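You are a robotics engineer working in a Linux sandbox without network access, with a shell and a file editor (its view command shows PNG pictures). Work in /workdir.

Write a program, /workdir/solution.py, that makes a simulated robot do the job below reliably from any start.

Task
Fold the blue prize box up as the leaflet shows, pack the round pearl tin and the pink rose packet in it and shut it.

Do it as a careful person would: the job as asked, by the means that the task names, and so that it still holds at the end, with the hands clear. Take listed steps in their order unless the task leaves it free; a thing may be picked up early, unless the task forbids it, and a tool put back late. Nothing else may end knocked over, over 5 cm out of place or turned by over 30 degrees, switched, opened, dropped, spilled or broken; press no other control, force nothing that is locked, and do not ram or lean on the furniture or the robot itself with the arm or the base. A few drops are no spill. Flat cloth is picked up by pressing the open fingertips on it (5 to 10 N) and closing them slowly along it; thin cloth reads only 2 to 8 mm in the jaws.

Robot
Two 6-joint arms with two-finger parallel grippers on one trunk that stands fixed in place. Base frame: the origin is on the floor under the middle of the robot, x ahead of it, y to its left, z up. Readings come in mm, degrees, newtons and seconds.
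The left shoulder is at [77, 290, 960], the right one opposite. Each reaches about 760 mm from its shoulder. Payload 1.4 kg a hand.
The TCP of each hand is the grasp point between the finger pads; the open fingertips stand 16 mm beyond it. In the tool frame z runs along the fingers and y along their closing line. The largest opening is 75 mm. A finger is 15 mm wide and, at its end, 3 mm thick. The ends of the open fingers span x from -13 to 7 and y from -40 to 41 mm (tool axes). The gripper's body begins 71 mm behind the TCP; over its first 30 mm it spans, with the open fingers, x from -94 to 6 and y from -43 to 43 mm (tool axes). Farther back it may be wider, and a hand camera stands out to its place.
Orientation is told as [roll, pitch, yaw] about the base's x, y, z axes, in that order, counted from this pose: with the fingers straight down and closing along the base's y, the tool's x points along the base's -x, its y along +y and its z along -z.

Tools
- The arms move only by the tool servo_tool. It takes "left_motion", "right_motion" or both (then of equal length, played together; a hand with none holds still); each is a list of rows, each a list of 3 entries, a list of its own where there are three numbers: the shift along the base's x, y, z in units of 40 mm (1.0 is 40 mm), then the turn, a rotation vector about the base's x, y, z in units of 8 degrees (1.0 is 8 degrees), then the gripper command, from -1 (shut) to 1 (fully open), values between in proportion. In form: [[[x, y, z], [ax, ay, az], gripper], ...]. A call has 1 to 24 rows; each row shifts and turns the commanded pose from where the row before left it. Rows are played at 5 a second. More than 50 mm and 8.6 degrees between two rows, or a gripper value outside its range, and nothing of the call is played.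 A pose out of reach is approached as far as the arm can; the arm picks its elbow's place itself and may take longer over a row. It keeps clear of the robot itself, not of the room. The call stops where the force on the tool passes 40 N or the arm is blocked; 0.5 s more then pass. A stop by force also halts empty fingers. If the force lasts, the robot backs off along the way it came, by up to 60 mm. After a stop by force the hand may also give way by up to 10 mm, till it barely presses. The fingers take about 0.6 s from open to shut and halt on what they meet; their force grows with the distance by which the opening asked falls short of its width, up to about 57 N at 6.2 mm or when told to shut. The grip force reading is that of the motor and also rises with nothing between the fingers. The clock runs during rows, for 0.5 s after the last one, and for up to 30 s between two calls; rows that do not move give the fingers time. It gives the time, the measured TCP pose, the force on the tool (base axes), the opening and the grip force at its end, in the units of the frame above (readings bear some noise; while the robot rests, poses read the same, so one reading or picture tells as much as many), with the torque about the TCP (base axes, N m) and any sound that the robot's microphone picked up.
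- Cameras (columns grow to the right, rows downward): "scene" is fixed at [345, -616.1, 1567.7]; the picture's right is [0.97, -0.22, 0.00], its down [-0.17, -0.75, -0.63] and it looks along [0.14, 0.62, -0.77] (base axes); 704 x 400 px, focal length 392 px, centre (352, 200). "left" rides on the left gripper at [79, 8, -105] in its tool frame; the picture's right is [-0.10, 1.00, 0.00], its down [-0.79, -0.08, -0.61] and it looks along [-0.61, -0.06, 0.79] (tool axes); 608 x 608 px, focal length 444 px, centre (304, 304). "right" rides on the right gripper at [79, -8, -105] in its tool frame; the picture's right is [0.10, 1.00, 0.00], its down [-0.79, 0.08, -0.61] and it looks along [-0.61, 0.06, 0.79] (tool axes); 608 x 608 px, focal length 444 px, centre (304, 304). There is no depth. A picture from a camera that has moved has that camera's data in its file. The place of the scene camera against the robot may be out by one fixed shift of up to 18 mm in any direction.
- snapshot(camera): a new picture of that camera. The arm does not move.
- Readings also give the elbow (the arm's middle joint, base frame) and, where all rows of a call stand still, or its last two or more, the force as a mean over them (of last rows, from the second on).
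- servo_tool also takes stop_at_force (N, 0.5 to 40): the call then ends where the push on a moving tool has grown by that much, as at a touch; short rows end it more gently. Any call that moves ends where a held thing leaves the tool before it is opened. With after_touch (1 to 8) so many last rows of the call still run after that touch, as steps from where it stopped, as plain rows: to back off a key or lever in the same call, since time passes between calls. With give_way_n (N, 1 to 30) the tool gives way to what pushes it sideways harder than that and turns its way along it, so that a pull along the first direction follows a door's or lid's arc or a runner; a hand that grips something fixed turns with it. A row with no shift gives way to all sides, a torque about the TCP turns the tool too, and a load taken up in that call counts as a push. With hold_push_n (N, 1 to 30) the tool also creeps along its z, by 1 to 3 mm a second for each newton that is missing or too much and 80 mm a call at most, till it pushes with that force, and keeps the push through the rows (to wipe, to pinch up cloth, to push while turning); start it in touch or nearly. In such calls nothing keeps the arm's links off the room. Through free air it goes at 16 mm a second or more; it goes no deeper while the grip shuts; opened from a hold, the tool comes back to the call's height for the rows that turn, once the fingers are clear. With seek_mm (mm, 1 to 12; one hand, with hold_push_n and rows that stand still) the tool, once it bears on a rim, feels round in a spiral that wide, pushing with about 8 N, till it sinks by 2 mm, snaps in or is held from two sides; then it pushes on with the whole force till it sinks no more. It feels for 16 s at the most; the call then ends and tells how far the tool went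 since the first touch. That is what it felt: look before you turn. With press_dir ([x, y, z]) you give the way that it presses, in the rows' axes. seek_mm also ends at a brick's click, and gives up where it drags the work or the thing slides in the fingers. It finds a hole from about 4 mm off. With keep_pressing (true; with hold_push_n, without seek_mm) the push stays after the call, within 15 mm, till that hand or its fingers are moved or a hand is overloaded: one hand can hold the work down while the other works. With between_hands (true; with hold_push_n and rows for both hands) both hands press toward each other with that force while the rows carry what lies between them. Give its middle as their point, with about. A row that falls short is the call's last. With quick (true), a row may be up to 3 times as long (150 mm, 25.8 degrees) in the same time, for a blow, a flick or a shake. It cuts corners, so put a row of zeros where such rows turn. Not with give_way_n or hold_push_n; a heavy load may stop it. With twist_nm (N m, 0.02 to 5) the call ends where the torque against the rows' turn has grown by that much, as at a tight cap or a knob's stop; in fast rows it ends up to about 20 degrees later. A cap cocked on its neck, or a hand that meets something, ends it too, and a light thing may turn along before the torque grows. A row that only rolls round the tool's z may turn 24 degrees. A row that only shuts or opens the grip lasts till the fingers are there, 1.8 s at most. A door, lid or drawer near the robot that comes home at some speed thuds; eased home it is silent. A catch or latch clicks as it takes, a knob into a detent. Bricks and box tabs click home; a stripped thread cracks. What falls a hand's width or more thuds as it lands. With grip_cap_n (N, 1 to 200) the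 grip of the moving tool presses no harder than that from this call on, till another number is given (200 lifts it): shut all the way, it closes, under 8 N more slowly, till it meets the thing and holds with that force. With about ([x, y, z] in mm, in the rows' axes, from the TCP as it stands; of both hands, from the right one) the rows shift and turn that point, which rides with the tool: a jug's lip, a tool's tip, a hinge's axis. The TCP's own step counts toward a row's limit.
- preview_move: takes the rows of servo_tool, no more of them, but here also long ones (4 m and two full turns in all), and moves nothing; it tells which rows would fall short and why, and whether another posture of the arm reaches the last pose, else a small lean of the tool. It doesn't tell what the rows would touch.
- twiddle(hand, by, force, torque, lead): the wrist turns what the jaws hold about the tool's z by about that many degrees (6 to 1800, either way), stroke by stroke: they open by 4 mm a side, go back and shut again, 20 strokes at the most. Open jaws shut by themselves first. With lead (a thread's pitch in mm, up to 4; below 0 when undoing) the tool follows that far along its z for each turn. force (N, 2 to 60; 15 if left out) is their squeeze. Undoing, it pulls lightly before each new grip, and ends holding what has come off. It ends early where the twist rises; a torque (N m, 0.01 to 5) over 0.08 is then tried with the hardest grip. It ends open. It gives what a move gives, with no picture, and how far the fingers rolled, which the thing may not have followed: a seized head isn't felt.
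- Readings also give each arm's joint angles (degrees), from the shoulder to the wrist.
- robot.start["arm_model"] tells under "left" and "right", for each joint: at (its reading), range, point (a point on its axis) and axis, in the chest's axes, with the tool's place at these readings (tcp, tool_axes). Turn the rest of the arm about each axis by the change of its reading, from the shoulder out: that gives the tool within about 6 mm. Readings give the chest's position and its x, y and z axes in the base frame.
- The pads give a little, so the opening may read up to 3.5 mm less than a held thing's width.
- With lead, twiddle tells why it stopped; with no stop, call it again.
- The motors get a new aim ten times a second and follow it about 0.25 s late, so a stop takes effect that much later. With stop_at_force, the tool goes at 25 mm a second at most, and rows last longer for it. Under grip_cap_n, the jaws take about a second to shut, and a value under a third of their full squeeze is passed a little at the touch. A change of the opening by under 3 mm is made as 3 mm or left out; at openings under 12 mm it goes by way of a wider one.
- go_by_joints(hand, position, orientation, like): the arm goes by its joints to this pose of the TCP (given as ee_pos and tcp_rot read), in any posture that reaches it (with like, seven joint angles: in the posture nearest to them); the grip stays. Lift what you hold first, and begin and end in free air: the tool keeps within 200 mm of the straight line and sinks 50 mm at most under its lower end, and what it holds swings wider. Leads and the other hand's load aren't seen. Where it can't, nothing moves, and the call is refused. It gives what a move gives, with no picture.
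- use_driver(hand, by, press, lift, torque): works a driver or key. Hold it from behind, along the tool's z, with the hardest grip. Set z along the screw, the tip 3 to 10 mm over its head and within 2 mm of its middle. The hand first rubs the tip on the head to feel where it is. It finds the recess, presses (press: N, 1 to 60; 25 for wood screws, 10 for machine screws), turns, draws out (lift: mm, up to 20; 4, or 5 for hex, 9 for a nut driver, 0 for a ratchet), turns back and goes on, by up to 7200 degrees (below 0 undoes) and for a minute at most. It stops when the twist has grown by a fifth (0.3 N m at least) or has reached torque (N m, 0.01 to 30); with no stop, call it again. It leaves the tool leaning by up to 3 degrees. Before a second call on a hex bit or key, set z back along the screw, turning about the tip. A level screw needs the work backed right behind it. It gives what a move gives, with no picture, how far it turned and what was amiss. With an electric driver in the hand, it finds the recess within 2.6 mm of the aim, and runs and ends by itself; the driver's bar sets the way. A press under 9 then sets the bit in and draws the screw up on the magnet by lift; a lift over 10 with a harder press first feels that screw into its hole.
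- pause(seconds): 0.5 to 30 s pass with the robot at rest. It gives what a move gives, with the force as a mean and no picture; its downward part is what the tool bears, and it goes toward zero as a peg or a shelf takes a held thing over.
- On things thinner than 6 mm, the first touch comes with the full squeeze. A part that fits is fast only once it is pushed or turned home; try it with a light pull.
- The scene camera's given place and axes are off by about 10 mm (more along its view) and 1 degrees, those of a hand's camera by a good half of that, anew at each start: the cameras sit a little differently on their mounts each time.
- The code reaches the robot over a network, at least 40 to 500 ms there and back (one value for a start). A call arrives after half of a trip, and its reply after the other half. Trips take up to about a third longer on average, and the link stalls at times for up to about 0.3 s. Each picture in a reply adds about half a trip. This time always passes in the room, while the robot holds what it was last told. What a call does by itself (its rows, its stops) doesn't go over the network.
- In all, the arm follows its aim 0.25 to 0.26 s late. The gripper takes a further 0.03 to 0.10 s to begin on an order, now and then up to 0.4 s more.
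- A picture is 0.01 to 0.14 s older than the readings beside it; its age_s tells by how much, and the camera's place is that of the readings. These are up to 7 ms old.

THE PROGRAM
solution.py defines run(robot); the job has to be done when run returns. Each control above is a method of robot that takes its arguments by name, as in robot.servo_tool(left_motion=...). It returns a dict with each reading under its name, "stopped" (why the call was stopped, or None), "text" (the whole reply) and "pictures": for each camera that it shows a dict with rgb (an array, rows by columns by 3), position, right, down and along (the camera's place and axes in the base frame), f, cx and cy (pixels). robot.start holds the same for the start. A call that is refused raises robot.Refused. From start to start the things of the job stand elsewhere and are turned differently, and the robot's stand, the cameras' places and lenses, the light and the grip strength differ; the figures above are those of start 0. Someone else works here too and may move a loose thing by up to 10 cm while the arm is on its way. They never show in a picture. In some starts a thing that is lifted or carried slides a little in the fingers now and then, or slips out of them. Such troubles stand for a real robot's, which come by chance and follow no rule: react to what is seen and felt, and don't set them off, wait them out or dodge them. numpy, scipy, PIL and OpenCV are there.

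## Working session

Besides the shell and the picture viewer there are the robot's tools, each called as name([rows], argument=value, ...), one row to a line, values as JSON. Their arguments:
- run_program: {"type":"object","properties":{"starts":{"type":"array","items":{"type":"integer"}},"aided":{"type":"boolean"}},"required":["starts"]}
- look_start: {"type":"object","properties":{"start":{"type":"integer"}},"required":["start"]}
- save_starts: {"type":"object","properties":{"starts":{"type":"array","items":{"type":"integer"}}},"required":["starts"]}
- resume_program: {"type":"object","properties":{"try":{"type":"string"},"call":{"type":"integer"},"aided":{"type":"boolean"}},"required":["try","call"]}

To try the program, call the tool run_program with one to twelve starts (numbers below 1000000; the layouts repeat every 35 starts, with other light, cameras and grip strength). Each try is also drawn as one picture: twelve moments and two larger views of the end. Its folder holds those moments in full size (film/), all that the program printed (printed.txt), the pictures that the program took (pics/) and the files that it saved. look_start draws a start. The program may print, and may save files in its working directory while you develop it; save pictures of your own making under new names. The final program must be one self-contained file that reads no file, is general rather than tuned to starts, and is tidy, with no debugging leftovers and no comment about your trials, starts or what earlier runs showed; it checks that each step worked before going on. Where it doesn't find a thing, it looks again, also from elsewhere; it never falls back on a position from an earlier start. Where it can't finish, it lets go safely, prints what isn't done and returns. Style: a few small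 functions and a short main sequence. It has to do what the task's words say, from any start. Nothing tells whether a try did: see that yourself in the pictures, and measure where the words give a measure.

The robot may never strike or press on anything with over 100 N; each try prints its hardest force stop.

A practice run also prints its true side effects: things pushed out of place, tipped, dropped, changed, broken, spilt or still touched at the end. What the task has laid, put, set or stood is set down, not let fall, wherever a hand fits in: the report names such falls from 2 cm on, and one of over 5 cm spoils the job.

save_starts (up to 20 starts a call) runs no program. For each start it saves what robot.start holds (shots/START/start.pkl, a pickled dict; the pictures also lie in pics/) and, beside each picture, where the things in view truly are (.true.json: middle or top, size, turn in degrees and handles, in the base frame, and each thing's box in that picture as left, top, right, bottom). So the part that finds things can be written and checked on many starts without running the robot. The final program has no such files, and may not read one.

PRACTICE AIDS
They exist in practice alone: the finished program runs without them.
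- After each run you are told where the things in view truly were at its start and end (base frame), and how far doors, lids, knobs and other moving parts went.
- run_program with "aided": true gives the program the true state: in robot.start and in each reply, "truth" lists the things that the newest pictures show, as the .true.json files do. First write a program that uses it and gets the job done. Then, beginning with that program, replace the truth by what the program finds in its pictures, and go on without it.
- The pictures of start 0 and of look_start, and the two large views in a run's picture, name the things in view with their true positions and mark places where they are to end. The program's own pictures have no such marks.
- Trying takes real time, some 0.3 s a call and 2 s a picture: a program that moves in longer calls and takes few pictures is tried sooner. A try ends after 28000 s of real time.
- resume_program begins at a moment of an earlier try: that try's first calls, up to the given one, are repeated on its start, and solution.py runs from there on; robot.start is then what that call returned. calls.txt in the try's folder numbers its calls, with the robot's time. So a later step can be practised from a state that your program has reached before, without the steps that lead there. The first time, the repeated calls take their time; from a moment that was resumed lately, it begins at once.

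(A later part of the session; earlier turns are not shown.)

```bash
cd /workdir; cat src/f_plan.py src/g_fold.py
```

```text
# ---------------------------------------------------------------- choosing how to hold the hands

BEAM = vec(-100, -450, 800), vec(152, 450, 855)     # corners of the beam that carries the arms
ARM_GAP = 30
APPROACH = 4        # number of aims on a hand's way through free air
PARKED = 350, 300, 210, 0, -20, -72
MOST_LEAD = 110     # the robot calls an arm blocked when its command leads it by much more


def aim_angles(hand, aim):
    return joint_angles(hand, aim.tip - aim.axes @ TIP, aim.axes)[0]


def arm_balls(hand, angles, opening):
    """Centres and radii of balls that fill an arm, the fingers first."""
    directions, points, (position, axes) = joint_lines(hand, angles)
    rods = [((1.5, side * (opening / 2 + 1), 13, 3), (x, side * (opening / 2 + 12), -62, 12))
            for side in (1, -1) for x in (-6, -38, -70)]
    rods += [((x, -32, -80, 13), (x, 32, -80, 13)) for x in (-8, -44, -80)]
    rods += [((-44, 0, -105, 30), (-44, 0, -170, 30)), ((-20, 0, -118, 6), (87, 8 * HANDS[hand], -115, 17))]
    rods = np.array(rods)
    rods[..., :3] = rods[..., :3] @ axes.T + position
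    motor = directions[4] * HANDS[hand]
    links = [(points[4] + 30 * motor, points[4] + 62 * motor), (points[3], points[4] + 45 * motor),
             (points[3] - 12 * directions[3], points[3] + 12 * directions[3]), (points[3], points[2])]
    rods = np.r_[rods, np.insert(links, 3, 34, axis=2)]
    return np.linspace(rods[:, 0], rods[:, 1], 7, axis=1).reshape(-1, 4)


def gap_between(balls, others):
    return np.min(cdist(balls[:, :3], others[:, :3]) - balls[:, 3:] - others[:, 3], initial=99)


def body_gap(hand, balls):
    centres, radii = balls[:-14, :3], balls[:-14, 3]
    return min(np.min(np.linalg.norm(centres - np.clip(centres, *BEAM), axis=1) - radii) - 4,
               np.min(np.linalg.norm((centres - arm_root(hand))[:, :2], axis=1) - radii) - 75)


def stances(ahead, backs, asides, spins):
    """Ways to hold a hand, with their costs: the camera side faces ahead, then the hand is spun and leant.
    The first lean of each list is the best one."""
    upright = np.c_[ahead, np.cross(-Z, ahead), -Z]
    return [(((back - backs[0]) / 15) ** 2 + ((aside - asides[0]) / 20) ** 2,
             turn(np.cross(ahead, Z) * back) @ turn(ahead * aside) @ turn(Z * spin) @ upright)
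            for back, aside, spin in product(backs, asides, spins)]


def by_joints(hand, start, end, count):
    """Aims on the way from one aim to another when every joint turns evenly."""
    way = np.linspace(aim_angles(hand, start), aim_angles(hand, end), count + 1)[1:]
    evenly = np.linspace((start.tip[2], start.opening), (end.tip[2], end.opening), count + 1)[1:]
    poses = [joint_lines(hand, angles)[2] for angles in way]
    return [Aim((*(position + axes @ TIP)[:2], height), axes, opening)
            for (position, axes), (height, opening) in zip(poses, evenly)]


def above(aim, height=85):
    return aim.but(Z * max(height - aim.tip[2], 15), push=0 * Z)


def lookout(hand, x, y, height, roll, pitch, yaw):
    """A pose for the left hand in the base frame, or its mirror image for the right."""
    side = HANDS[hand]
    return Aim((x, y * side, TABLE + height), tool_axes(roll * side, pitch, yaw * side), 75)


def fits(rig, hand, path, card):
    """What it costs an arm to follow a path and the balls that it sweeps; None if it cannot."""
    box = rig.world.box()
    aims = [aim.placed(*box) for aim in path[:2:-2] + path[2::-1] + [above(path[0])]]
    swept, spare = [], 99
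    for aim in aims + by_joints(hand, aims[-1], lookout(hand, *PARKED), 9)[:5]:
        angles = aim_angles(hand, aim)
        pushing = angles + give_per_newton(hand, angles) @ aim.push
        spare = min(spare, *(np.minimum(angles, pushing) - JOINT_MIN), *(JOINT_MAX - np.maximum(angles, pushing)))
        if spare < 4:
            return None
        balls = arm_balls(hand, angles, aim.opening)
        spare = min(spare, body_gap(hand, balls), 2 * np.min(card.query(balls[:, :3], distance_upper_bound=90)[0] - balls[:, 3]),
                    np.min((balls[:, 2] - balls[:, 3])[balls[:, 3] > 11]) - box[0][2] - 10)
        swept.append(balls)
        if aim.push.any():
            swept.append(arm_balls(hand, pushing, aim.opening) - (0, 0, 0, 12))
            lead = np.linalg.norm(joint_lines(hand, pushing)[2][0] + aim.axes @ TIP - aim.tip)
            spare = min(spare, body_gap(hand, swept[-1]) - 18, (MOST_LEAD - lead) / 2)
        if spare < 4:
            return None
    return 12 / spare, np.concatenate(swept)


def options(rig, hand, route, choices, card):
    """The paths that a hand can follow clear of the card, cheapest first. route gives the path for a stance."""
    origin, frame = rig.world.box()
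    card = cKDTree(np.r_[card @ frame.T + origin, rig.obstacles])
    found = []
    for cost, axes in choices:
        path = route(axes)
        fit = fits(rig, hand, path, card)
        if fit:
            found.append((cost + fit[0], path, fit[1]))
    return sorted(found, key=lambda option: option[0])


def approach(rig, hand, aim):
    """Aims that take a hand through free air to this one."""
    return [rig.in_box(step) for step in by_joints(hand, rig.aim[hand], aim.placed(*rig.world.box()), APPROACH)]


def letting_go(aim, opening):
    return [aim.but(push=0 * Z, opening=opening, rows=4), above(aim.but(opening=opening))]


def let_go(rig, openings):
    """Relaxes the hands where they are, opens them this wide and lifts them."""
    for _ in range(3):
        if rig.move({hand: letting_go(rig.state(hand), opening) for hand, opening in openings.items()}):
            return


def whole_paths(rig, paths):
    """The paths with their ways in and out; a hand that is done first stays till the other is."""
    length = max(map(len, paths.values()))
    return {hand: approach(rig, hand, above(path[0])) + [path[0].but(12 * Z), path[0].but(rows=3)] + path[1:]
            + [path[-1].but()] * (length - len(path)) + letting_go(path[-1], max(aim.opening for aim in path))
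            for hand, path in paths.items()}


def plan(rig, *jobs):
    """The cheapest paths for one of these jobs. A job gives, for each hand that takes part, a route and stances."""
    choices = [(sum(option[0] for option in chosen), job, chosen) for job in jobs
               for chosen in product(*[options(rig, hand, *job[hand]) for hand in job])]
    resting = {hand: arm_balls(hand, aim_angles(hand, aim), aim.opening) for hand, aim in rig.aim.items()}
    for margin in (9, 0):
        gap, refused = ARM_GAP, []
        for _, job, chosen in sorted(choices, key=lambda choice: choice[0])[:6000]:
            _, paths, swept = zip(*chosen)
            left, right = {**resting, **dict(zip(job, swept))}.values()
            if not any(path in refused for path in paths) and gap_between(left[::3], right[::3]) > gap < gap_between(left, right):
                whole = whole_paths(rig, dict(zip(job, paths)))
                objection = rig.objection(whole, margin)
                if not objection:
                    return whole
                if "other arm" in objection:
                    gap = max(gap + 2, gap_between(left, right) - 5)
                else:
                    refused += [path for hand, path in zip(job, paths) if hand in objection]
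    raise Failed("the hands cannot get at it")


def bracing(hold, step):
    """The force with which a hand holds the card against the other one's push."""
    return *(-0.8 * step.push[:2] * hold.push.any()), hold.push[2]


def drift(rig, hand, aim):
    """The shift and turn on the table by which a hand, and with it the wall that it grips, has left its aim."""
    state = rig.state(hand)
    normal, wanted = state.axes[:, 1] * (1, 1, 0), aim.axes[:, 1] * (1, 1, 0)
    frame = turn(np.degrees(np.cross(wanted, normal)))
    return (state.tip - frame @ aim.tip) * (1, 1, 0), frame


def drag(rig, paths):
    """Takes hands that move the box along their paths, pulling on until they have got there; tells whether they have."""
    moved = rig.move(paths, pace=40)
    for _ in range(3):
        lags = {hand: (path[-1].tip - rig.state(hand).tip) * (1, 1, 0) for hand, path in paths.items()}
        DEBUG(rig, list(paths)[0], 'lag ' + ' '.join('(%.0f,%.0f)' % tuple(lag[:2]) for lag in lags.values()), paths)
        if moved and 4 < max(map(np.linalg.norm, lags.values())) < 45:
            moved = rig.move({hand: [rig.in_box(rig.aim[hand]).but(lag, rows=3)] for hand, lag in lags.items()})
    return moved


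def follow(rig, paths):
    """Takes hands that fold the card along their paths; False as soon as a finger slips off or is held up."""
    lead, *helpers = sorted(paths, key=lambda hand: -sum(aim.way is not None for aim in paths[hand]))
    first, extra, offset = 0, 0 * Z, 0 * Z
    shifted = regripped = 0 * Z, np.eye(3)
    for k, aim in enumerate(paths[lead]):
        if aim.way is None and aim.feel is None and k + 1 < len(paths[lead]):
            continue
        way, feel = (0 * Z if direction is None else direction for direction in (aim.way, aim.feel))
        for again in range(3):
            stage = {lead: [step.placed(*shifted).but(offset, push=step.push + extra * step.push.any(), rows=2 if again else step.rows)
                            for step in paths[lead][first:k + 1]]}
            for hand in helpers:
                regripped = shifted if paths[hand][k].opening else regripped
                holds = [hold.placed(*regripped) for hold in paths[hand][first:]]
                stage[hand] = [hold.but(push=bracing(hold, step), rows=1 if again else hold.rows) if way.any() or feel.any()
                               else hold for hold, step in zip(holds, stage[lead])]
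            moved, first = rig.move(stage, pace=40) or "held thing" in rig.reading["text"], k
            for hand in helpers:
                if paths[hand][0].opening > paths[hand][k].opening == 0:
                    shifted = drift(rig, hand, paths[hand][k])
            miss = aim.placed(*shifted).tip + offset - rig.state(lead).tip
            DEBUG(rig, lead, '%d x(%.1f,%.1f,%.1f) m(%.0f,%.0f,%.0f)' % (k, *extra, *miss) + (' d(%.0f,%.0f,%.1f)' % (*shifted[0][:2], turn_vector(shifted[1])[2]) if shifted[0].any() else ''), paths)
            if moved and rig.reading["stopped"]:
                continue
            extra = np.clip(extra + 0.08 * miss * way.any(), -4, 4)
            if not moved or miss @ way < 5 or np.linalg.norm(miss) > 30:
                break
        if not moved or miss @ way > 12 or miss @ feel < -16 or np.linalg.norm(miss) > 30:
            return False
        first, offset = k + 1, offset - feel * np.clip(miss @ feel, -6, 2)
    return True


def carry_out(rig, paths, play=follow):
    """Plays a plan if the hovering hands see the box where it was, and lets go; tells whether all went as planned."""
    if not (rig.move({hand: path[:APPROACH] for hand, path in paths.items()}, pace=40, rest=1) and still_there(rig, paths)):
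        return False
    done = play(rig, {hand: path[APPROACH:-2] for hand, path in paths.items()})
    let_go(rig, {hand: path[-1].opening for hand, path in paths.items()})
    return done


def travel(rig, aims):
    for _ in range(3):
        if rig.move({hand: approach(rig, hand, aim) for hand, aim in aims.items()}, pace=40, rest=1):
            return
        let_go(rig, dict.fromkeys(aims, 75))
    raise Failed("an arm was held up on its way")


def park(rig, pose=PARKED):
    """Takes both hands to a lookout. One that stays off its commanded pose there has lost track of it."""
    travel(rig, {hand: rig.in_box(lookout(hand, *pose)) for hand in HANDS})
    for hand in HANDS:
        if np.linalg.norm(rig.command[hand][0] - rig.read(hand)[0]) > 6:
            DEBUG(rig, 'step', 'RESYNC %s %s' % (hand, (rig.command[hand][0] - rig.read(hand)[0]).round(1)))
            rig.stay(hand)


# ---------------------------------------------------------------- folding

SIDEWAYS = (0, 10, -10, 20, -20, 30, -30)
ROLES = (("left", "right"), ("right", "left"))


def finger_ribs(axes, ahead, opening):
    """The long edges of the shut fingers, or of the hindmost open finger's pad: lower ends and slants."""
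    faces = [(-np.sign(axes[:, 1] @ ahead) * opening / 2, 0)] if opening else [(-2.2, -0.22), (2.2, 0.22)]
    ribs = np.array([((x, y, 0), (dx, dy, -1)) for (x, dx), (y, dy) in product([(4.5, 0), (-4.5, -1)], faces)]) @ axes.T
    return ribs[:, 0], ribs[:, 1] / np.maximum(ribs[:, 1, 2:], 0.1)


def leaning_on(axes, edge, depth, ahead, opening=0):
    """Where the fingertips are when they touch an edge ahead of them and reach depth mm below it."""
    ends, slants = finger_ribs(axes, ahead, opening)
    level = np.min(ends[:, 2]) + depth
    return edge - ahead * np.max((ends + slants * np.maximum(level - ends[:, 2:], 0)) @ ahead) - Z * level


def pressing(spot, hand, push):
    """The route and stances of a hand that holds the card down."""
    def route(axes):
        return [Aim((*spot, CARD + 3), axes), Aim((*spot, CARD), axes, push=push)]
    return route, stances(-HANDS[hand] * Y, (20, 0, 10, 30, 40), (0, 15, -15, 30, -30), range(0, 360, 30))


def rocking(spot, hand, push):
    """The route and stances of a hand that lowers the raised lid onto the other's finger, then holds it down."""
    press, choices = pressing(spot, hand, push)

    def route(axes):
        near, pressed = press(axes)
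        return [near.but(65 * Z)] * 3 + [near.but(9 * Z, rows=6), pressed.but(push=push, rows=6)]
    return route, choices


def clamping(spot, hand, push, lean=8):
    """The route and stances of a hand that holds a side wall, which leans outwards."""
    def route(axes):
        place = Aim((*spot, 20), axes, 40)
        return [place, place.but(opening=0, rows=5), place.but(opening=0, push=push)]
    inward = -np.sign(spot[0])
    return route, stances(inward * X, [lean], vec(20, 10, 30, 40) * -inward * HANDS[hand], (90, -90))


def sweeping(arc, depth=None, opening=0, rising=1.5, backs=(16, 8, 0, 24), inset=11):
    """The route and stances of a finger that takes a panel by its edge along an arc.
    With no depth to get under it, an edge that lies on the table is lifted by friction alone, in one go."""
    height, ahead = arc[0][0][2], unit((arc[0][2] - arc[0][1]) * (1, 1, 0))
    flat = depth is None and height < 5
    depth = np.clip(height - 3 * (not flat), 0, 11) if depth is None else depth
    clearance, bearing = height - depth, -3 * Z * flat

    def route(axes):
        path, back = [], max(np.degrees(np.arcsin(axes[:, 2] @ ahead)), 0)
        for edge, out, fold_way, push, rows in arc:
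            progress = np.clip((1 + out @ ahead) * rising, 0, 1)
            hand, gap = turn(np.cross(Z, ahead) * back * progress) @ axes, opening * np.interp(progress, (0.7, 1), (1, 0.4))
            by_face = leaning_on(hand, edge, depth, ahead, gap)
            by_end = leaning_on(hand, edge - inset * out, 0, ahead, gap)
            if by_face @ ahead < by_end @ ahead:
                path.append(Aim(by_face, hand, gap, push, rows, fold_way))
            else:
                path.append(Aim(by_end, hand, gap, 1.3 * push, rows, fold_way))
        if flat:
            path[:-1] = [aim.but(rows=aim.rows) for aim in path[:-1]]
        seat, end = path[0], path[-1].but(-15 * fold_way, push=0 * Z, rows=3)
        run_up = (9 + 3 * np.clip(depth - 12, 0, 12) * (inset > 11)) * ahead
        return [seat.but(8 * Z - 1.2 * run_up, push=0 * Z), seat.but(-run_up, push=bearing, rows=3),
                seat.but(push=seat.push + bearing, rows=4, feel=ahead)] + path[1:] + [end, end.but(20 * (Z - ahead), rows=2)]
    if opening:
        least = np.degrees(np.arcsin(np.clip((CARD + 3 - clearance) / opening, -0.2, 1)))
        return route, stances(ahead, least + (vec(1, 0, 3) if flat else vec(5, 0, 12)), SIDEWAYS, (90, -90))
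    choices = stances(ahead, backs, SIDEWAYS, (90, -90)) + stances(ahead, np.subtract(backs, 9), SIDEWAYS, [0])
    overhangs = [np.max(finger_ribs(axes, ahead, 0)[1] @ ahead) for _, axes in choices]
    return route, [(cost + 20 * max(overhang + 0.1, 0) ** 2, axes)
                   for (cost, axes), overhang in zip(choices, overhangs) if overhang < 0.27]


def swinging(arc, hand):
    """The route and stances of a finger that swings an upright ear round by its top edge."""
    def route(axes):
        path = []
        for edge, out, fold_way, push, rows in arc:
            tip = leaning_on(axes, edge, 14, unit(fold_way * (1, 1, 0))) + out * (axes @ vec(7, 0, 14) @ out)
            path.append(Aim(tip, axes, 0, push, rows, fold_way))
        return [path[0].but(-14 * path[0].way, push=0 * Z)] * 3 + path[1:] + [path[-1].but(25 * Z - 15 * fold_way, push=0 * Z)]
    return route, stances(-HANDS[hand] * Y, (15, 0, 30), (0, 15, -15), range(0, 360, 30))


def lifting(spot, hand, push):
    """The route and stances of a hand that lifts the box's front a little by a side wall, then holds it down.
    It leaves the wall free while the rim comes down beside it."""
    clamp, choices = clamping(spot, hand, push)

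    def route(axes):
        place, shut, pressed = clamp(axes)
        lifted, inward = shut.placed(15 * Z, turn(2.7 * X)).but(rows=3), -np.sign(spot[0])
        upright = pressed.but(2 * inward * X, axes=turn(6 * inward * Y) @ axes)
        regrip = [upright.but(opening=opening, push=0 * Z) for opening in (20, 0, 0)] + [upright]
        return [place, shut] + [lifted] * 3 + [shut.but(rows=4)] + [pressed] * 5 + [upright] * 4 + regrip
    return route, choices


def straddling(axes, y, z, opening, lean, *more):
    """An aim for a hand astride the front wall, given by its inner fingertip and its outward lean."""
    tilt, back = turn(-lean * X), np.degrees(np.arcsin(-axes[1, 2]))
    return Aim(vec(0, y, z) + tilt @ Y * opening / 2, tilt @ turn(back * X) @ axes, opening, *more)


def tucking_in(axes):
    """Aims that fold rim and inner wall down, ease that over the floor, pinch it home and drag its tabs into their slots."""
    rim_down = 63, 46, 25, 30, (0, -2.5, -14)
    return [straddling(axes, *step) for step in (
        (64, 62, 28, 38, (0, -1, -10), 6, -Z), (*rim_down, 8, -Z), (*rim_down, 3), (*rim_down, 3),
        (46, 29, 38, 14, (0, -4, -7), 5, -Z), (58, 19, 27, -5, (0, -3, -1), 4, -Z), (75, 22, 7, 5, (0, -2, 1), 5),
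        (75, 20, 7, -7, (0, 0, -6), 6, Y), (73.5, 18, 7, -3, (0, 8, -7), 3), (73.5, 14, 11, -2, (0, 8, -9), 1),
        (73.5, 14, 11, -2, (0, 8, -9), 4, Y), (73.5, 15, 11, 0, (0, 0, -1), 4))]


def rolling(arc):
    """The route and stances of a hand that raises the front wall and rolls the inner wall over it."""
    def route(axes):
        path = sweeping(arc, 17, 0, 0.3)[0](axes)[:-2]
        return path[:1] * 2 + path + [straddling(axes, *step) for step in (
            (83, 84, 42, 20, (0, -3.2, 0), 5, -Y), (67, 82, 42, 20, (0, -4.5, -2), 4, -Y),
            (56, 72, 46, 30, (0, -3, -4), 4, -unit(Y + Z)))] + tucking_in(axes)
    return route, stances(-Y, (30, 22), SIDEWAYS[:5], (90, -90))


def rolling_again(arc):
    """The same for a front wall that has sprung open, with its creases bent."""
    def route(axes):
        path = [straddling(axes, *spot[1:], 28, 38, np.linalg.norm(push) * vec(0, -1, -0.7), rows, -Y)
                for spot, _, _, push, rows in arc]
        return [path[0].but(22 * Y)] * 10 + path + tucking_in(axes)[1:]
    return route, stances(-Y, [30], SIDEWAYS[:5], (90, -90))


def spanning(arc):
    """The route and stances of an open hand with one finger on the lid and the other behind the back wall."""
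    def route(axes):
        path = []
        for spot, out, fold_way, push, rows in arc:
            lean = turn(X * min(42, np.degrees(np.arccos(np.clip((spot[1] + 84) / 77, 0, 1)))))
            path.append(Aim(spot - lean @ Y * 39.5 + 1.5 * Z * (out[1] > 0.8), lean @ axes, 75, push, rows, fold_way))
        return ([path[0].but(vec(0, -45, 8), push=0 * Z), path[0].but(-25 * Y, push=0 * Z, rows=3)] + path
                + [path[-1].but(10 * Z, push=0 * Z, rows=3)])
    return route, stances(Y, [0], SIDEWAYS[:3], (90, -90))


def fold_job(world, roles, stroke, panel, spot, steps, held, hold, flat="floor", holding=pressing):
    """A job in which one hand moves a spot on a panel's edge while the other holds down the panel named flat.
    A step gives the crease angles, the force along the fold, the force into the edge and its number of rows."""
    shapes, arc = [with_angles(world["creases"], step[0]) for step in steps], []
    for angles, (_, lift, press, rows) in zip(shapes, steps):
        edge, out, fold_way = on_panel(angles, panel, spot, flat)
        arc.append((edge, out, fold_way, lift * fold_way - press * out, rows))
    moving = [name for name, row in zip(NAMES, CARRIED_BY - CARRIED_BY[NAMES.index(flat)])
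              if np.any(row * np.ptp(shapes, axis=0))]
    gripped = [] if holding in (pressing, rocking) else ["far side" if held[0] > 0 else "near side"]
    against = -0.7 * np.mean([step[3] for step in arc], axis=0) * (1, 1, 0)
    return {roles[0]: (*stroke(arc), raised_card(shapes[0], flat, moving)),
            roles[1]: (*holding(held, roles[1], against - hold * Z),
                       np.concatenate([raised_card(angles, flat, gripped) for angles in shapes]))}


def about(point, rotation_vector):
    """The shift and turn that make up a turn about a point."""
    frame = turn(rotation_vector)
    return point - frame @ point, frame


def handling(spot, moves, dwell=0, cost=0):
    """The route and stances of a hand that grips a wall of the tray and takes the box through these moves."""
    def route(axes):
        place = Aim((*spot, 22), axes, 45)
        shut = place.but(opening=0, rows=5)
        path = [place, shut] + [shut.placed(*move) for move in moves]
        path[len(path) // 2].rows += dwell
        return path
    choices = stances(-Y if abs(spot[0]) > 80 else X, (15, 5, -5, -15, 27, 35, 42), [0], (0, 180))
    return route, [(cost + extra, axes) for extra, axes in choices]
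```

```bash
cd /workdir; cat src/h_look.py src/i_jobs.py
```

```text
# ---------------------------------------------------------------- looking

HIGH_LOOKOUTS = (290, 330, 230, 0, -4, -5), (350, 270, 270, 0, -24, 0), PARKED
LOW_LOOKOUTS = (400, 150, 150, -10, 0, -40), (400, 110, 110, -25, 0, 10), (340, 140, 90, 0, -10, -80)
SPARE_LOOKOUTS = (330, 170, 260, 0, -15, -35), (450, 300, 230, 0, -22, -80)
OVER_FRONT = 330, 135, 200, 0, -10, 0
WIDE_SCALES = 45, 30, 20, 14, 10, 7, 5, 3, 2, 1, 1


def shots_from(rig, pose, calibrate=False):
    park(rig, pose)
    return [rig.shot(hand, calibrate) for hand in HANDS]


def share_seen(expected, seen):
    return (seen.sum() + 20) / (expected.sum() + 40)


def first_guess(world, pairs):
    """How well the flat box fits these pairs of shots, and the fitted world."""
    guesses = []
    for first, yaw in product(range(len(pairs)), (0, 180)):
        guess = deepcopy(world)
        guess.reset(BOX_POSE, (420, 0, yaw), 0)
        guess.search_box(sum(pairs, []), (180, 320))
        lengths = [guess.fit(pair, WIDE_SCALES) for pair in reversed(pairs[first:] + pairs[:first])]
        guesses.append((share_seen(*np.sum(lengths, axis=0)), guess))
        if guesses[-1][0] > 0.9:
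            break
    return max(guesses, key=lambda guess: guess[0])


def survey(rig):
    """Finds the flat box, and from it how the arms and cameras are out of true. Gives the shots taken."""
    lookouts = HIGH_LOOKOUTS
    for least in (0.85, 0.85, 0.75, 0.7):
        pairs = [shots_from(rig, pose, calibrate=True) for pose in lookouts]
        share, world = first_guess(rig.world, pairs)
        DEBUG(None, 'step', 'survey %.2f' % share)
        if share < least:
            lookouts = HIGH_LOOKOUTS + LOW_LOOKOUTS[:1]
        elif world["box"][5] > 90:
            rig.robot, rig.world = Mirrored(rig.robot), World()
        else:
            rig.world = world
            return sum(pairs + [look(rig, pose=pose) for pose in LOW_LOOKOUTS], [])
    raise Failed("the flat box is not to be seen")


def recognise(world, shots, changes):
    """How well the box fits shots taken after a step that was to bring creases to these angles, and the fitted
    world. The step may have come off wholly, partly or not at all, and the box may be somewhere else."""
    guesses = []
    for moved, done in product((False, True), (1, 0, 0.65, 0.3) if changes else [1]):
        guess = deepcopy(world)
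        guess.loosen(6)
        for crease, angle in changes.items():
            way = angle - world.angle(crease)
            guess.expect(crease, angle - (1 - done) * way, 4 + 0.1 * abs(way))
        if moved:
            guess.search_box(shots, (140, 140))
        lengths = np.array(guess.fit(shots))
        changed = [NAMES.index(crease) for crease in changes or NAMES]
        guesses.append(((share_seen(*lengths) + share_seen(*lengths[:, changed])) / 2, guess))
        if guesses[-1][0] > 0.85:
            break
    return max(guesses, key=lambda guess: guess[0])


def look(rig, changes=(), pose=PARKED):
    """Brings the estimate of the box up to date, from elsewhere if need be. Gives the shots taken."""
    for place in (pose, *SPARE_LOOKOUTS):
        shots = shots_from(rig, place)
        share, world = recognise(rig.world, shots, dict(changes))
        DEBUG(rig, 'look', (share, world))
        if share > 0.65:
            rig.world = world
            return shots
    raise Failed("the box is not to be made out")


def still_there(rig, hands):
    """Whether the hands that hover over the box see it where it was."""
    world = deepcopy(rig.world)
    world.loosen(0.5)
    expected, seen = world.fit([rig.shot(hand) for hand in hands], (12, 8, 5, 3, 2, 1, 1))
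    DEBUG(rig, 'glance', (share_seen(expected, seen), world, expected.sum()))
    if share_seen(expected, seen) > 0.7:
        rig.world = world
    return share_seen(expected, seen) > 0.5 or expected.sum() < 300


class Table:
    """The clear part of the table: its near edge, and for each y how far it reaches till the leaflet or its end."""

    def __init__(self, world, shots):
        xs, ys = np.arange(100, 900, 4), np.arange(-800, 800, 4)
        cells, votes = grid(xs, ys, [TABLE]), np.zeros((len(xs) * len(ys), HIDDEN + 1))
        for shot in shots:
            view = world.camera(shot)[0]
            nearness = np.linalg.norm(cells - view.position, axis=1) ** -4
            votes[range(len(cells)), shot.kind_at(view.pixels(cells))] += nearness
        votes[:, HIDDEN] = 1200.0 ** -4
        origin, frame = world.box()
        card = np.uint8(panel_at((cells - origin) @ frame) >= 0).reshape(len(xs), -1)
        kinds = np.where(cv2.dilate(card, np.ones((5, 5))), HIDDEN, np.argmax(votes, axis=1).reshape(card.shape))
        wood = np.select([kinds == WOOD, np.isin(kinds, (BLUE, PALE))], [1, -1])
        near = np.argmin(np.cumsum(wood[xs < 420][:, np.abs(ys) < 250].sum(axis=1)))
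        across = np.cumsum(wood[near:near + 60].sum(axis=0))
        own = slice(np.argmin(across[ys < 0]) + 1, np.sum(ys < 0) + np.argmax(across[ys >= 0]))
        blocked = cv2.morphologyEx(np.uint8(wood[near + 40:, own] < 0), cv2.MORPH_OPEN, np.ones((17, 17)))
        blocked[-1] = 1
        self.edge, self.ys, self.ends = xs[near] + 2, ys[own], xs[near + 40 + np.argmax(blocked, axis=0)]

    def room(self, points, slack=0):
        """How far points lie from the leaflet and from the table's sides, which are given some slack."""
        return np.min([np.interp(points[..., 1], self.ys, self.ends) - points[..., 0],
                       points[..., 1] - self.ys[0] + slack, self.ys[-1] - points[..., 1] + slack], axis=0)

    def obstacles(self):
        """Points on the leaflet, which leans back, and on whatever may stand beside the table."""
        slope = [(end + 0.7 * height, y, TABLE + height) for y, end in zip(self.ys[::2], self.ends[::2])
                 for height in range(0, 270, 8)]
        return np.r_[slope, grid(range(200, 900, 15), self.ys[[0, -1]] + (-80, 80), TABLE + np.arange(0, 210, 15))]


class Gift:
    """How a thing to be packed looks: points, with what each kind of surface is worth there.
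    The set named contrast tells it from its surroundings, the one named solid places it exactly."""
    HEIGHT = 20

    def __init__(self, outline, colours, yaws):
        self.outline, self.yaws, self.radius = outline, np.array(yaws), np.linalg.norm(outline, axis=1).max()
        on = [self.ring(size, 0, level) for size, level in ((0.92, 0), (0.92, 1), (0.5, 1))]
        beside = [self.ring(1, gap, level) for gap, level in ((5, 0), (5, 1), (20, 0.5))]
        self.contrast = np.concatenate(on + beside), np.repeat([colours, -vec(*colours)], 3 * len(outline), axis=0)
        points = np.concatenate([self.ring(area ** 0.5, 0, k % 3 != 1) for k, area in enumerate(np.linspace(1, 0.1, 18))])
        self.solid = points, np.tile(colours, (len(points), 1))

    def ring(self, size, gap, level):
        return np.insert(self.outline * size + unit(self.outline) * gap, 2, level * self.HEIGHT, axis=1)


ROUND = np.array([25 * turn(Z * angle)[:2, 0] for angle in range(0, 360, 30)])
OBLONG = np.array([spot for spot in grid(np.linspace(-45, 45, 5), (-22.5, 0, 22.5)) if spot[1] or abs(spot[0]) == 45])
GIFTS = {"pearl tin": Gift(ROUND, (-1, -1, -1, 1, 0), [0]),
         "rose packet": Gift(OBLONG, (-1, -1, 1, 0.5, 0), range(-90, 90, 30))}


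# ---------------------------------------------------------------- the leaflet's steps, each as a choice of jobs

ENDS = {"far": 1, "near": -1}
FRONT = ["front", "rim", "inner", "far front ear", "near front ear"]


def swing(crease, start, top, lift):
    """Steps that fold a panel past its place and hold it there, since it springs back by two fifths."""
    angles = np.linspace(start, top, int((top - start) / 18) + 2)[1:]
    lifts = np.interp(angles, (50, 100, 150), (lift, 3.2, 4)) * np.minimum((angles - start) / max(start / 1.5, 1), 1)
    steps = [({crease: angle}, force, np.interp(angle, (25, 55, 90), (6.5, 4, 0)), 3) for angle, force in zip(angles, lifts)]
    return [({crease: start}, 0, np.interp(start, (30, 80), (5, 0)), 3)] + steps + [(*steps[-1][:3], 25)]


def way_to_place(rig):
    """The shifts and turns that take the box to its place in three stages."""
    origin, frame = rig.world.box()
    shift, yaw = (vec(*rig.place[:2], origin[2]) - origin) @ frame, rig.place[2] - rig.world["box"][5]
    return [(shift * share, turn(Z * yaw * share)) for share in (1 / 3, 2 / 3, 1)]


def sliding(rig):
    """Drags the card to its place under two fingers, which press where the table bears it."""
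    (origin, frame), card = rig.world.box(), raised_card(rig.world["creases"])

    def dragging(hand, ys):
        spots = grid(ys, (-20, 5, 30, 55), [2])[:, (1, 0, 2)]
        spot = spots[np.argmax(np.minimum((origin + spots @ frame.T)[:, 0], max(rig.table.edge + 35, 300)))]
        stops = [shift + spin @ spot for shift, spin in way_to_place(rig)]
        pull = 2.5 * unit(stops[-1] - spot) * min(np.linalg.norm(stops[-1] - spot) / 10, 1) - 5 * Z

        def route(axes):
            return [Aim(spot + 4 * Z, axes), Aim(spot, axes, push=-5 * Z)] + [Aim(stop, axes, 0, pull, 2) for stop in stops]
        return route, pressing(spot, hand, None)[1], card
    return [{"left": dragging("left", (110, 30) if rig.world.angle("front") < 5 else [-20]), "right": dragging("right", (-230, -160))}]


def carrying(rig):
    """Takes the tray to its place by its front wall."""
    return [{"left": (*handling((0, 78), way_to_place(rig)), raised_card(rig.world["creases"], without=FRONT))}]


def side_tilt(world, end):
    """Starts a side's crease: the side is held on the table while the card is lifted by the opposite one."""
    flip, side, other = ENDS[end], end + " side", "near side" if end == "far" else "far side"
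    bent = world.angle(other)
    steps = [({side: angle, other: bent + give}, *rest) for angle, give, *rest in (
        (0, 0, 0, 6, 3), (3, 1, 0.7, 6, 2), (8, 2, 1.1, 6, 2), (14, 3, 1.3, 6, 1), (22, 3, 1.3, 5.5, 2), (34, 4, 1.3, 5, 2),
        (46, 4, 1.4, 4.5, 2), (46, 4, 1.4, 4.5, 7), (30, 3, 0.8, 4, 3), (15, 1, 0.4, 3, 3))]
    return [fold_job(world, roles, partial(sweeping, opening=opening), other,
                     (-139.4 * flip, 30 * HANDS[roles[0]]), steps, (105 * flip, 15 * HANDS[roles[1]]), 12, side)
            for roles, opening in product(ROLES, (0, 75) if bent > 8 else [75])]


def side_fold(world, end, depth):
    side = end + " side"
    return [fold_job(world, roles, partial(sweeping, depth=depth, opening=opening), side,
                     (139.4 * ENDS[end], 40 * HANDS[roles[0]]), swing(side, world.angle(side), 140, 3.8),
                     (0, 20 * HANDS[roles[1]]), 16) for roles, opening in product(ROLES, (0, 75))]


def ear_fold(world, ear):
    side, (_, way, _) = PANELS[ear][:2]
    flip, roles, start = ENDS[ear.split()[0]], ROLES[int(way < 0)], world.angle(ear)
    steps = [({ear: angle, side: 85}, 1.5, 0, 3) for angle in np.linspace(start, 150, 6)[1:]]
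    steps = [({ear: start}, 0, 0, 3)] + steps + [(steps[-1][0], 1.3, 0, 20)]
    return [fold_job(world, roles, partial(swinging, hand=roles[0]), ear, (137.5 * flip, 117 * way), steps,
                     (93.5 * flip, -50 * way), 6, holding=clamping)]


def front_roll(world):
    start = max(world.angle("front"), 11)
    if world.angle("rim") + world.angle("inner") > 35:
        stroke, spot = rolling_again, 149.5
        steps = [({"front": angle}, min(force, 4), 0, 3) for angle, force in np.linspace((start, 0), (90, 6), 5)]
    else:
        stroke, spot = rolling, 182.4
        steps = [(start, 0, 0, 4, 3), (start - 3, 5, 1.5, 5, 3)] + [(max(front, start), *rest) for front, *rest in (
            (11, 6, 2.2, 5.5, 3), (26, 8.5, 3.2, 5.5, 4), (45, 8.5, 3, 4, 3), (62, 8, 2.5, 2, 3), (76, 8, 2.3, 0, 3))]
        steps = [({"front": front, "rim": give, "inner": give}, *rest) for front, give, *rest in steps]
    return [fold_job(world, ROLES[0], stroke, "inner", (0, spot), steps, (94 * flip, -35), 12, holding=lifting)
            for flip in (1, -1)]


def rim_press(world):
    """Presses the rolled front wall's tabs into their slots."""
    def route(axes):
        return [Aim((0, 77, 58), axes), Aim((0, 77, 51), axes, push=-5 * Z, rows=4),
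                Aim((0, 77, 51), axes, push=-16 * Z, rows=4), Aim((0, 77, 51), axes, push=-16 * Z, rows=4)]
    return [{"left": (route, stances(-Y, (0, 10), SIDEWAYS[:3], [0]), raised_card(world["creases"], without=FRONT))}]


def wing_tilt(world, end):
    """Starts a wing's crease: the wing is held on the table while the box is tipped onto it."""
    flip, wing = ENDS[end], end + " wing"

    def tipping(top):
        angles = 0, 17, 34, top, top, 34, 24, 15, 8, 0
        return handling((0, 78), [about(vec(90 * flip, 0, 1.3), Y * flip * angle) for angle in angles], 15, (51 - top) / 3)
    press, choices = pressing((105 * flip, -215), "right", -12 * Z)
    card = np.concatenate([raised_card(with_angles(world["creases"], {wing: angle}), wing) for angle in (0, 22, 45)])
    return [{"left": (*tipping(top), raised_card(world["creases"], without=FRONT)),
             "right": (lambda axes: press(axes)[:1] + press(axes), choices, card)} for top in (51, 45)]


def wing_fold(world, end, depth):
    flip, wing = ENDS[end], end + " wing"
    return [fold_job(world, ROLES[1], partial(sweeping, depth=depth, opening=opening), wing, (126.9 * flip, -205),
                     swing(wing, world.angle(wing), 156 + world.angle(wing) / 12, 4.6), (offset * flip, -170), 11)
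            for opening, offset in ((0, 10), (75, 0))]


def back_tilt(world):
    """Starts the back wall's crease by tipping the tray onto it, which leaves the lid raised off the table."""
    moves = [about(vec(0, -HALF_Y, 1.3), X * angle) for angle in (15, 30, 45, 45, 30, 15, 5, 0)]
    return [{"left": (*handling((HALF_X * flip, -10), moves, 15), raised_card(world["creases"], without=[end + " side"]))}
            for end, flip in ENDS.items()]


def flap_fold(world):
    start = max(world.angle("flap"), 28)
    steps = [({"flap": start}, 0, 0, 3)] * 2 + [({"flap": start}, 4.2, 4, 3)] + swing("flap", start, 122, 4.2)[1:]
    steps = [({**angles, "back": 0, "lid": 0}, *rest) for angles, *rest in steps]
    return [fold_job(world, ROLES[1], partial(sweeping, depth=16, rising=0.15, backs=(35, 28, 42)), "flap", (0, -322.7),
                     steps, (0, -205), 13, holding=rocking)]


def back_fold(world):
    """Stands the back wall up and starts the lid's crease, while the front wall is held."""
    back, lid = world.angle("back"), world.angle("lid")
    steps = [(back, lid, 0, 0, 3)] + [(angle, lid + give, 1, 0.8, 4)
                                      for angle, give in ((25, 4), (45, 8), (65, 10), (85, 12)) if angle > back + 5]
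    steps += [(90, 22, 1.5, 0.3, 4), (90, 32, 1.6, 0.3, 4), (90, 32, 1.6, 0.3, 15), (75, 26, 0.5, 0, 4), (52, 18, 0, 0, 4)]

    def holding(axes):
        place = Aim((0, 78, 26), axes, 40)
        return [place, place.but(opening=0, rows=5), place.but(opening=0, push=-3 * Z)]
    return lid_job(world, partial(sweeping, depth=22, rising=0.25, backs=(35, 28, 42), inset=70), -282.7, steps,
                   holding, stances(-Y, [0], SIDEWAYS[:5], (90, -90)))


def lid_shut(world):
    """Lowers the lid against a stop at the front wall, which then tucks the flap in."""
    start = vec(world.angle("back"), world.angle("lid"), 0, 0)
    steps = [(*step, 4) for step in np.linspace(start, (90, max(55, start[1] + 3), 2, 0), 5)] + [
        (90, 64, 2.7, 0, 4), (90, 70, 2.7, 0, 4), (90, 70, 2.2, 0, 1), (90, 70, 2.2, 0, 1), (90, 70, 2.6, -0.6, 1),
        (90, 70, 4, -2.4, 1), (90, 75, 4.1, -2.7, 4), (90, 80, 3.9, -3, 4), (90, 81, 3.4, 0, 1), (90, 85, 5, 0, 4),
        (90, 88, 5, 0, 4)]

    def tucking(axes):
        stop = Aim((0, 88, 36), axes, 70, -0.1 * Z)
        return [stop.but(10 * Y, push=0 * Z)] + [stop] * 8 + [Aim((0, y, z), axes, 70, -push * Z, rows) for y, z, push, rows in (
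            (108, 40, 0, 1), (108, 86, 0, 1), (85, 78, 0.1, 4), (68, 72, 0.1, 5), (70, 61, 0.1, 1), (72, 58, 0.1, 1),
            (100, 60, 0, 1))]
    return lid_job(world, spanning, -192, steps, tucking, stances(-Y, (25, 32, 18), [0], [0]))


def lid_job(world, stroke, spot, steps, route, choices):
    """A job in which the right hand moves back wall and lid, and the left one works at the front wall."""
    steps = [({"back": back, "lid": lid}, *rest) for back, lid, *rest in steps]
    job = fold_job(world, ROLES[1], stroke, "lid", (0, spot), steps, (0, 0), 0)
    return [{**job, "left": (route, choices, raised_card(world["creases"], without=FRONT + ["flap"]))}]
```

```bash
cd /workdir; cat src/j_pack.py src/k_main.py
```

```text
# ---------------------------------------------------------------- the tin and the packet

INSIDE = vec(-82, -72), vec(82, 66)         # corners of the floor that wings and flap leave free
IN_BOX = {"pearl tin": [(42, 25), (-42, 25), (45, -30), (-45, -30)],
          "rose packet": [(-8, -32, 0), (-30, -10, 135), (-38, -3, 90), (8, -32, 0), (38, -3, 90), (0, 28, 0)]}


def outline_of(gift, pose):
    return GIFTS[gift].ring(1, 0, 1) @ turn(Z * pose[2]).T + (*pose[:2], TABLE)


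def find_gift(rig, gift, shots):
    """Where a gift lies, as these shots show it or more from other places."""
    looks, middle = GIFTS[gift], vec(480, np.mean(rig.table.ys), 0)
    for place in (None, *HIGH_LOOKOUTS[:2], *SPARE_LOOKOUTS):
        shots = shots + shots_from(rig, place) if place else shots
        pose, score = rig.world.search(shots, looks.contrast, middle, (276, 456), looks.yaws, table=rig.table)
        DEBUG(rig, 'gift', (gift, pose, score))
        if score > 0.69:
            return pose
    if score < 0.5:
        raise Failed(f"the {gift} is not to be seen")
    return pose


def gift_below(rig, gift, hand, pose):
    """Where exactly a gift lies, if the hand that hovers over this pose sees it there."""
    looks, shots = GIFTS[gift], [rig.shot(hand)]
    pose, score = rig.world.search(shots, looks.contrast, pose, (24, 24), looks.yaws / 8, 6)
    pose = rig.world.search(shots, looks.solid, pose, (18, 18), looks.yaws / 15, 6)[0]
    DEBUG(rig, 'gift', (gift, pose, score))
    return pose if score > 0.55 else None


def is_packed(rig, gift):
    origin, frame = rig.world.box()
    outline = ((outline_of(gift, rig.gifts[gift]) - origin) @ frame)[:, :2]
    return np.all((outline > INSIDE[0]) & (outline < INSIDE[1]))


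def moving_gift(rig, gift, hand, pose, target, spin):
    """The job of taking a gift from a pose to a place in the base frame, turned by spin."""
    origin, frame = rig.world.box()
    start, end = (vec((*pose[:2], TABLE), (*target, TABLE)) - origin) @ frame
    others = [(outline_of(name, place) - origin) @ frame for name, place in rig.gifts.items() if name != gift]
    card = np.concatenate([raised_card(rig.world["creases"]), *others])
    shares = np.linspace(0, 1, 11)
    gaps = cdist(card[:, :2], (start + np.outer(shares, end - start))[:, :2]) - GIFTS[gift].radius - 15
    heights = np.max(card[:, 2:] - 2 * np.maximum(gaps, 0), axis=0, initial=0) + 15

    def route(axes):
        low = Aim(start + Z * (4 + 37 * abs(axes[2, 1]) + 4 * abs(axes[2, 0])), axes, 75)
        shut = low.but(opening=0, rows=6)
        way = [shut.but((end - start) * share + height * Z, axes=turn(Z * spin * share) @ axes)
               for share, height in zip(shares, heights)]
        down = way[-1].but((CARD - 2 - heights[-1]) * Z, rows=3)
        return [low.but(-55 * axes[:, 2]), low.but(rows=4), shut, *way, down.but(7 * Z), down, down.but(opening=64, rows=4),
                down.but(55 * Z, opening=64), above(down.but(55 * Z, opening=64), np.max(card[:, 2]) + 5)]
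    inward = unit((arm_root(hand) - origin - frame @ start) * (1, 1, 0)) @ frame
    lengthwise = turn(Z * pose[2])[:, 0] @ frame
    aheads = [turn(Z * yaw) @ inward for yaw in (0, 40, -40)] if gift == "pearl tin" else [lengthwise, -lengthwise]
    choices = [(cost + (spin / 90) ** 2 + (axes[2, 1] * 8) ** 2, axes) for ahead in aheads
               for cost, axes in stances(ahead, (0, 12, -12, -24, -36, -48), (0, 7, -7, 13, -13), [0])]
    return {hand: (route, choices, card)}


def move_gift(rig, gift, targets):
    """One try at taking a gift to the first of these targets (x, y and maybe yaw) that suits a hand.
    If need be it is gripped askew, and the jaws turn it straight."""
    pose = rig.gifts[gift]
    for target, skew, hand in product(targets, (0, 25, -25), sorted(HANDS, key=lambda hand: -HANDS[hand] * pose[1])):
        spins = (target[2] - pose[2] - skew) % 180 - vec(0, 180) if len(target) > 2 else (0, 40, -40)
        with suppress(Failed):
            path = plan(rig, *[moving_gift(rig, gift, hand, pose + skew * Z, target[:2], spin) for spin in spins])[hand]
            break
    else:
        raise Failed(f"the hands cannot get at the {gift}")
    rig.go(hand, *path[:APPROACH], pace=40, rest=1)
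    seen = gift_below(rig, gift, hand, pose)
    if seen is not None:
        shift = vec(*(seen - pose)[:2], 0) @ rig.world.box()[1]
        rig.go(hand, *[aim.but(shift, rows=aim.rows) for aim in path[APPROACH + 1:APPROACH + 4]], grip_cap_n=20)
        DEBUG(rig, hand, 'grip', {})
        if not (36 < rig.state(hand).opening < 58 and rig.go(hand, *path[APPROACH + 4:-3])):
            let_go(rig, {hand: 75})
        seen = gift_below(rig, gift, hand, vec(*target, 0)[:3])
    rig.go(hand, above(rig.in_box(rig.aim[hand]), path[-1].tip[2]), grip_cap_n=200)
    shots = look(rig)
    rig.gifts[gift] = find_gift(rig, gift, shots) if seen is None else seen


def pack(rig, gift):
    origin, frame = rig.world.box()
    targets = [(*(origin + frame @ vec(x, y, 0))[:2], *np.add(yaw, rig.world["box"][5])) for x, y, *yaw in IN_BOX[gift]]
    others = np.concatenate([outline_of(name, pose) for name, pose in rig.gifts.items() if name != gift])
    move_gift(rig, gift, [target for target in targets if cdist(outline_of(gift, (*target, 0)), others).min() > 9])


def working_zone(rig, first=0):
    """Points that the card covers now, on its way to where it is folded and there; the first poses are left out."""
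    pulled_in = np.maximum(rig.place, (rig.table.edge + BORNE, 0, 0))
    stops = rig.world.state[BOX_POSE], rig.place, pulled_in, pulled_in + 20 * Y, rig.place + 20 * Y
    poses = [pose for start, end in zip(stops, stops[1:]) for pose in np.linspace(start, end, 4)][first:]
    return cKDTree(np.concatenate([FACE_POINT @ turn(Z * yaw).T + (x, y, TABLE + 18) for x, y, yaw in poses]))


def is_aside(rig, gift):
    return working_zone(rig, first=1).query(outline_of(gift, rig.gifts[gift]))[0].min() > 18


def put_aside(rig, gift):
    pose, radius = rig.gifts[gift], GIFTS[gift].radius
    spots = grid(np.arange(max(rig.table.edge + radius + 20, 280), 620, 15), rig.table.ys[::4], [TABLE + 20])
    others = [(*place[:2], TABLE) for name, place in rig.gifts.items() if name != gift]
    spare = np.min([rig.table.room(spots) - 20, working_zone(rig).query(spots)[0] - 35, cdist(spots, others)[:, 0] - 90], axis=0)
    reach = cdist(spots[:, :2], [arm_root(hand)[:2] for hand in HANDS]).min(axis=1)
    costs = np.linalg.norm(spots[:, :2] - pose[:2], axis=1) + 3 * np.maximum(reach - 480, 0) + 30 * np.maximum(radius - spare, 0)
    move_gift(rig, gift, spots[np.argsort(costs)[:24:4], :2])


# ---------------------------------------------------------------- the job

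TRAY_PLACE, LID_PLACE = (139.4, 15), (126.9, 80)    # how far the flat edges reach from the middle, and the best y
BEST_X = 390
BORNE = 104         # how far the box's middle must be from the table's edge for all of its floor to lie on it
SPRUNG = {"front": 52, "rim": 45, "inner": 62}
TRAY = {"front": 89.5, "rim": 81, "inner": 98, "far side": 90, "near side": 90, "far front ear": 90, "near front ear": 90}


def folding_place(rig, reach, y):
    """Where both hands get at the card, with its near edge either well over the table's edge or well inside it."""
    xs = np.arange(355.0, 440)
    overhang = rig.table.edge - (xs - reach)
    room = np.min(rig.table.ends[np.abs(rig.table.ys - y + 70) < 230]) - xs - reach
    costs = (np.abs(xs - BEST_X) + 30 * np.maximum(18 - np.abs(overhang), 0) + 5 * np.maximum(rig.table.edge + 55 - xs, 0)
             + 2 * np.maximum(32 - room, 0))
    return vec(xs[np.argmin(costs)], y, 0)


def hook_depth(rig, end, spot):
    """How far a finger may reach below an edge of the flat card, if that hangs over the table's edge."""
    origin, frame = rig.world.box()
    return 10 if (origin + frame @ vec(spot[0] * ENDS[end], spot[1], 0))[0] < rig.table.edge else None


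def until(done, what, attempt, tries=5):
    for _ in range(tries):
        if done():
            return
        DEBUG(None, 'step', what)
        attempt()
    if not done():
        raise Failed(what + " did not come off")


def is_placed(rig, slack):
    return np.all(np.abs(rig.world.state[BOX_POSE] - rig.place) < slack * vec(1, 2, 0.4))


def bring_box(rig, slack=9):
    """Brings the box to its place, unless it lies that near it."""
    for tries in range(6):
        if is_placed(rig, slack + 2 * tries):
            return
        DEBUG(None, 'step', 'moving the box')
        if carry_out(rig, plan(rig, *(carrying if rig.world.locked else sliding)(rig)), drag):
            way = np.abs(rig.place - rig.world.state[BOX_POSE])
            rig.world.reset(BOX_POSE, rig.place, 3 + 0.15 * way + 0.03 * way.max())
        look(rig)
    raise Failed("the box does not come to its place")


def pull_in(rig):
    """Brings the whole of the box's floor onto the table."""
    rig.place[0] = max(rig.place[0], rig.table.edge + BORNE)
    bring_box(rig)


def work(rig, jobs):
    """Does one of the jobs that come into question.
    If the hands cannot get at the box, it is moved towards the place that suits them best."""
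    bring_box(rig, slack=20)
    try:
        carry_out(rig, plan(rig, *jobs(rig.world)))
    except Failed:
        rig.place[0] += np.clip(BEST_X - rig.place[0], -8, 8)
        bring_box(rig, slack=7)


def crease(rig, name, least, rest, jobs, **others):
    """Works a crease until it stays at the least angle; rest is where it should come to lie."""
    def attempt():
        work(rig, jobs)
        look(rig, {name: rest, **others})
    until(lambda: rig.world.angle(name) > least, "folding the " + name, attempt)


def raise_sides(rig):
    def depth(end):
        return hook_depth(rig, end, (139.4, 0))
    for end in ENDS:
        if depth(end) is None:
            crease(rig, end + " side", 6, 14, lambda world: side_tilt(world, end))
    for end in ENDS:
        crease(rig, end + " side", 74, 81, lambda world: side_fold(world, end, depth(end)))


def roll_front(rig):
    """One try at rolling the front wall. If it is then seen to stand, the tray's creases count as locked."""
    work(rig, front_roll)
    tray, shots = deepcopy(rig.world), shots_from(rig, OVER_FRONT)
    tray.lock(TRAY)
    share, tray = recognise(tray, shots, TRAY)
    before_wall = shots[0].kind_at(tray.box_view(shots[0]).pixels(grid(range(-60, 61, 10), [100], [25])))
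    DEBUG(rig, 'look', (share, tray)); DEBUG(None, 'step', 'blue %.2f hidden %.2f' % (np.mean(before_wall == BLUE), np.mean(before_wall == HIDDEN)))
    if share > 0.7 and np.mean(before_wall == BLUE) < 0.3:
        rig.world = tray
    look(rig, SPRUNG if not rig.world.locked else ())


def lock_front(rig):
    until(lambda: rig.world.locked, "rolling the front wall", partial(roll_front, rig))
    for _ in range(2):
        if "click" not in rig.heard:
            DEBUG(None, 'step', 'press')
            work(rig, rim_press)
            look(rig)


def raise_wings(rig):
    for end in ENDS:
        if hook_depth(rig, end, (126.9, -205)) is None:
            crease(rig, end + " wing", 7, 16, lambda world: wing_tilt(world, end))
    for end in ENDS:
        crease(rig, end + " wing", 87, 93, lambda world: wing_fold(world, end, hook_depth(rig, end, (126.9, -205))))


def prepare(rig):
    shots = survey(rig)
    rig.table = Table(rig.world, shots)
    rig.obstacles, rig.place = rig.table.obstacles(), folding_place(rig, *TRAY_PLACE)
    rig.gifts = {gift: find_gift(rig, gift, shots) for gift in GIFTS}
    park(rig)
    for gift in GIFTS:
        until(partial(is_aside, rig, gift), f"putting the {gift} aside", partial(put_aside, rig, gift))
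    bring_box(rig)


def fold_ears(rig):
    for end in ENDS:
        for ear in (end + " front ear", end + " back ear"):
            crease(rig, ear, 82, 89, partial(ear_fold, ear=ear))
        pull_in(rig)


def move_for_lid(rig):
    rig.place = folding_place(rig, *LID_PLACE)
    bring_box(rig)


def raise_lid(rig):
    pull_in(rig)
    crease(rig, "back", 8, 14, back_tilt)
    crease(rig, "flap", 55, 69, flap_fold)
    crease(rig, "back", 35, 44, back_fold, lid=13)


def pack_gifts(rig):
    for gift in GIFTS:
        until(partial(is_packed, rig, gift), f"packing the {gift}", partial(pack, rig, gift))


def shut_box(rig):
    crease(rig, "lid", 85, 92, lid_shut, back=89, flap=88)


STEPS = prepare, raise_sides, fold_ears, lock_front, move_for_lid, raise_wings, raise_lid, pack_gifts, shut_box


def run(robot):
    rig, left = Rig(robot), list(STEPS)
    try:
        while left:
            left[0](rig)
            del left[0]
    except (Failed, robot.Refused) as trouble:
        print(f"Stopped: {trouble}. Not done:", ", ".join(step.__name__.replace("_", " ") for step in left))
        with suppress(Failed, robot.Refused):
            let_go(rig, dict.fromkeys(HANDS, 75))
            park(rig)
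```

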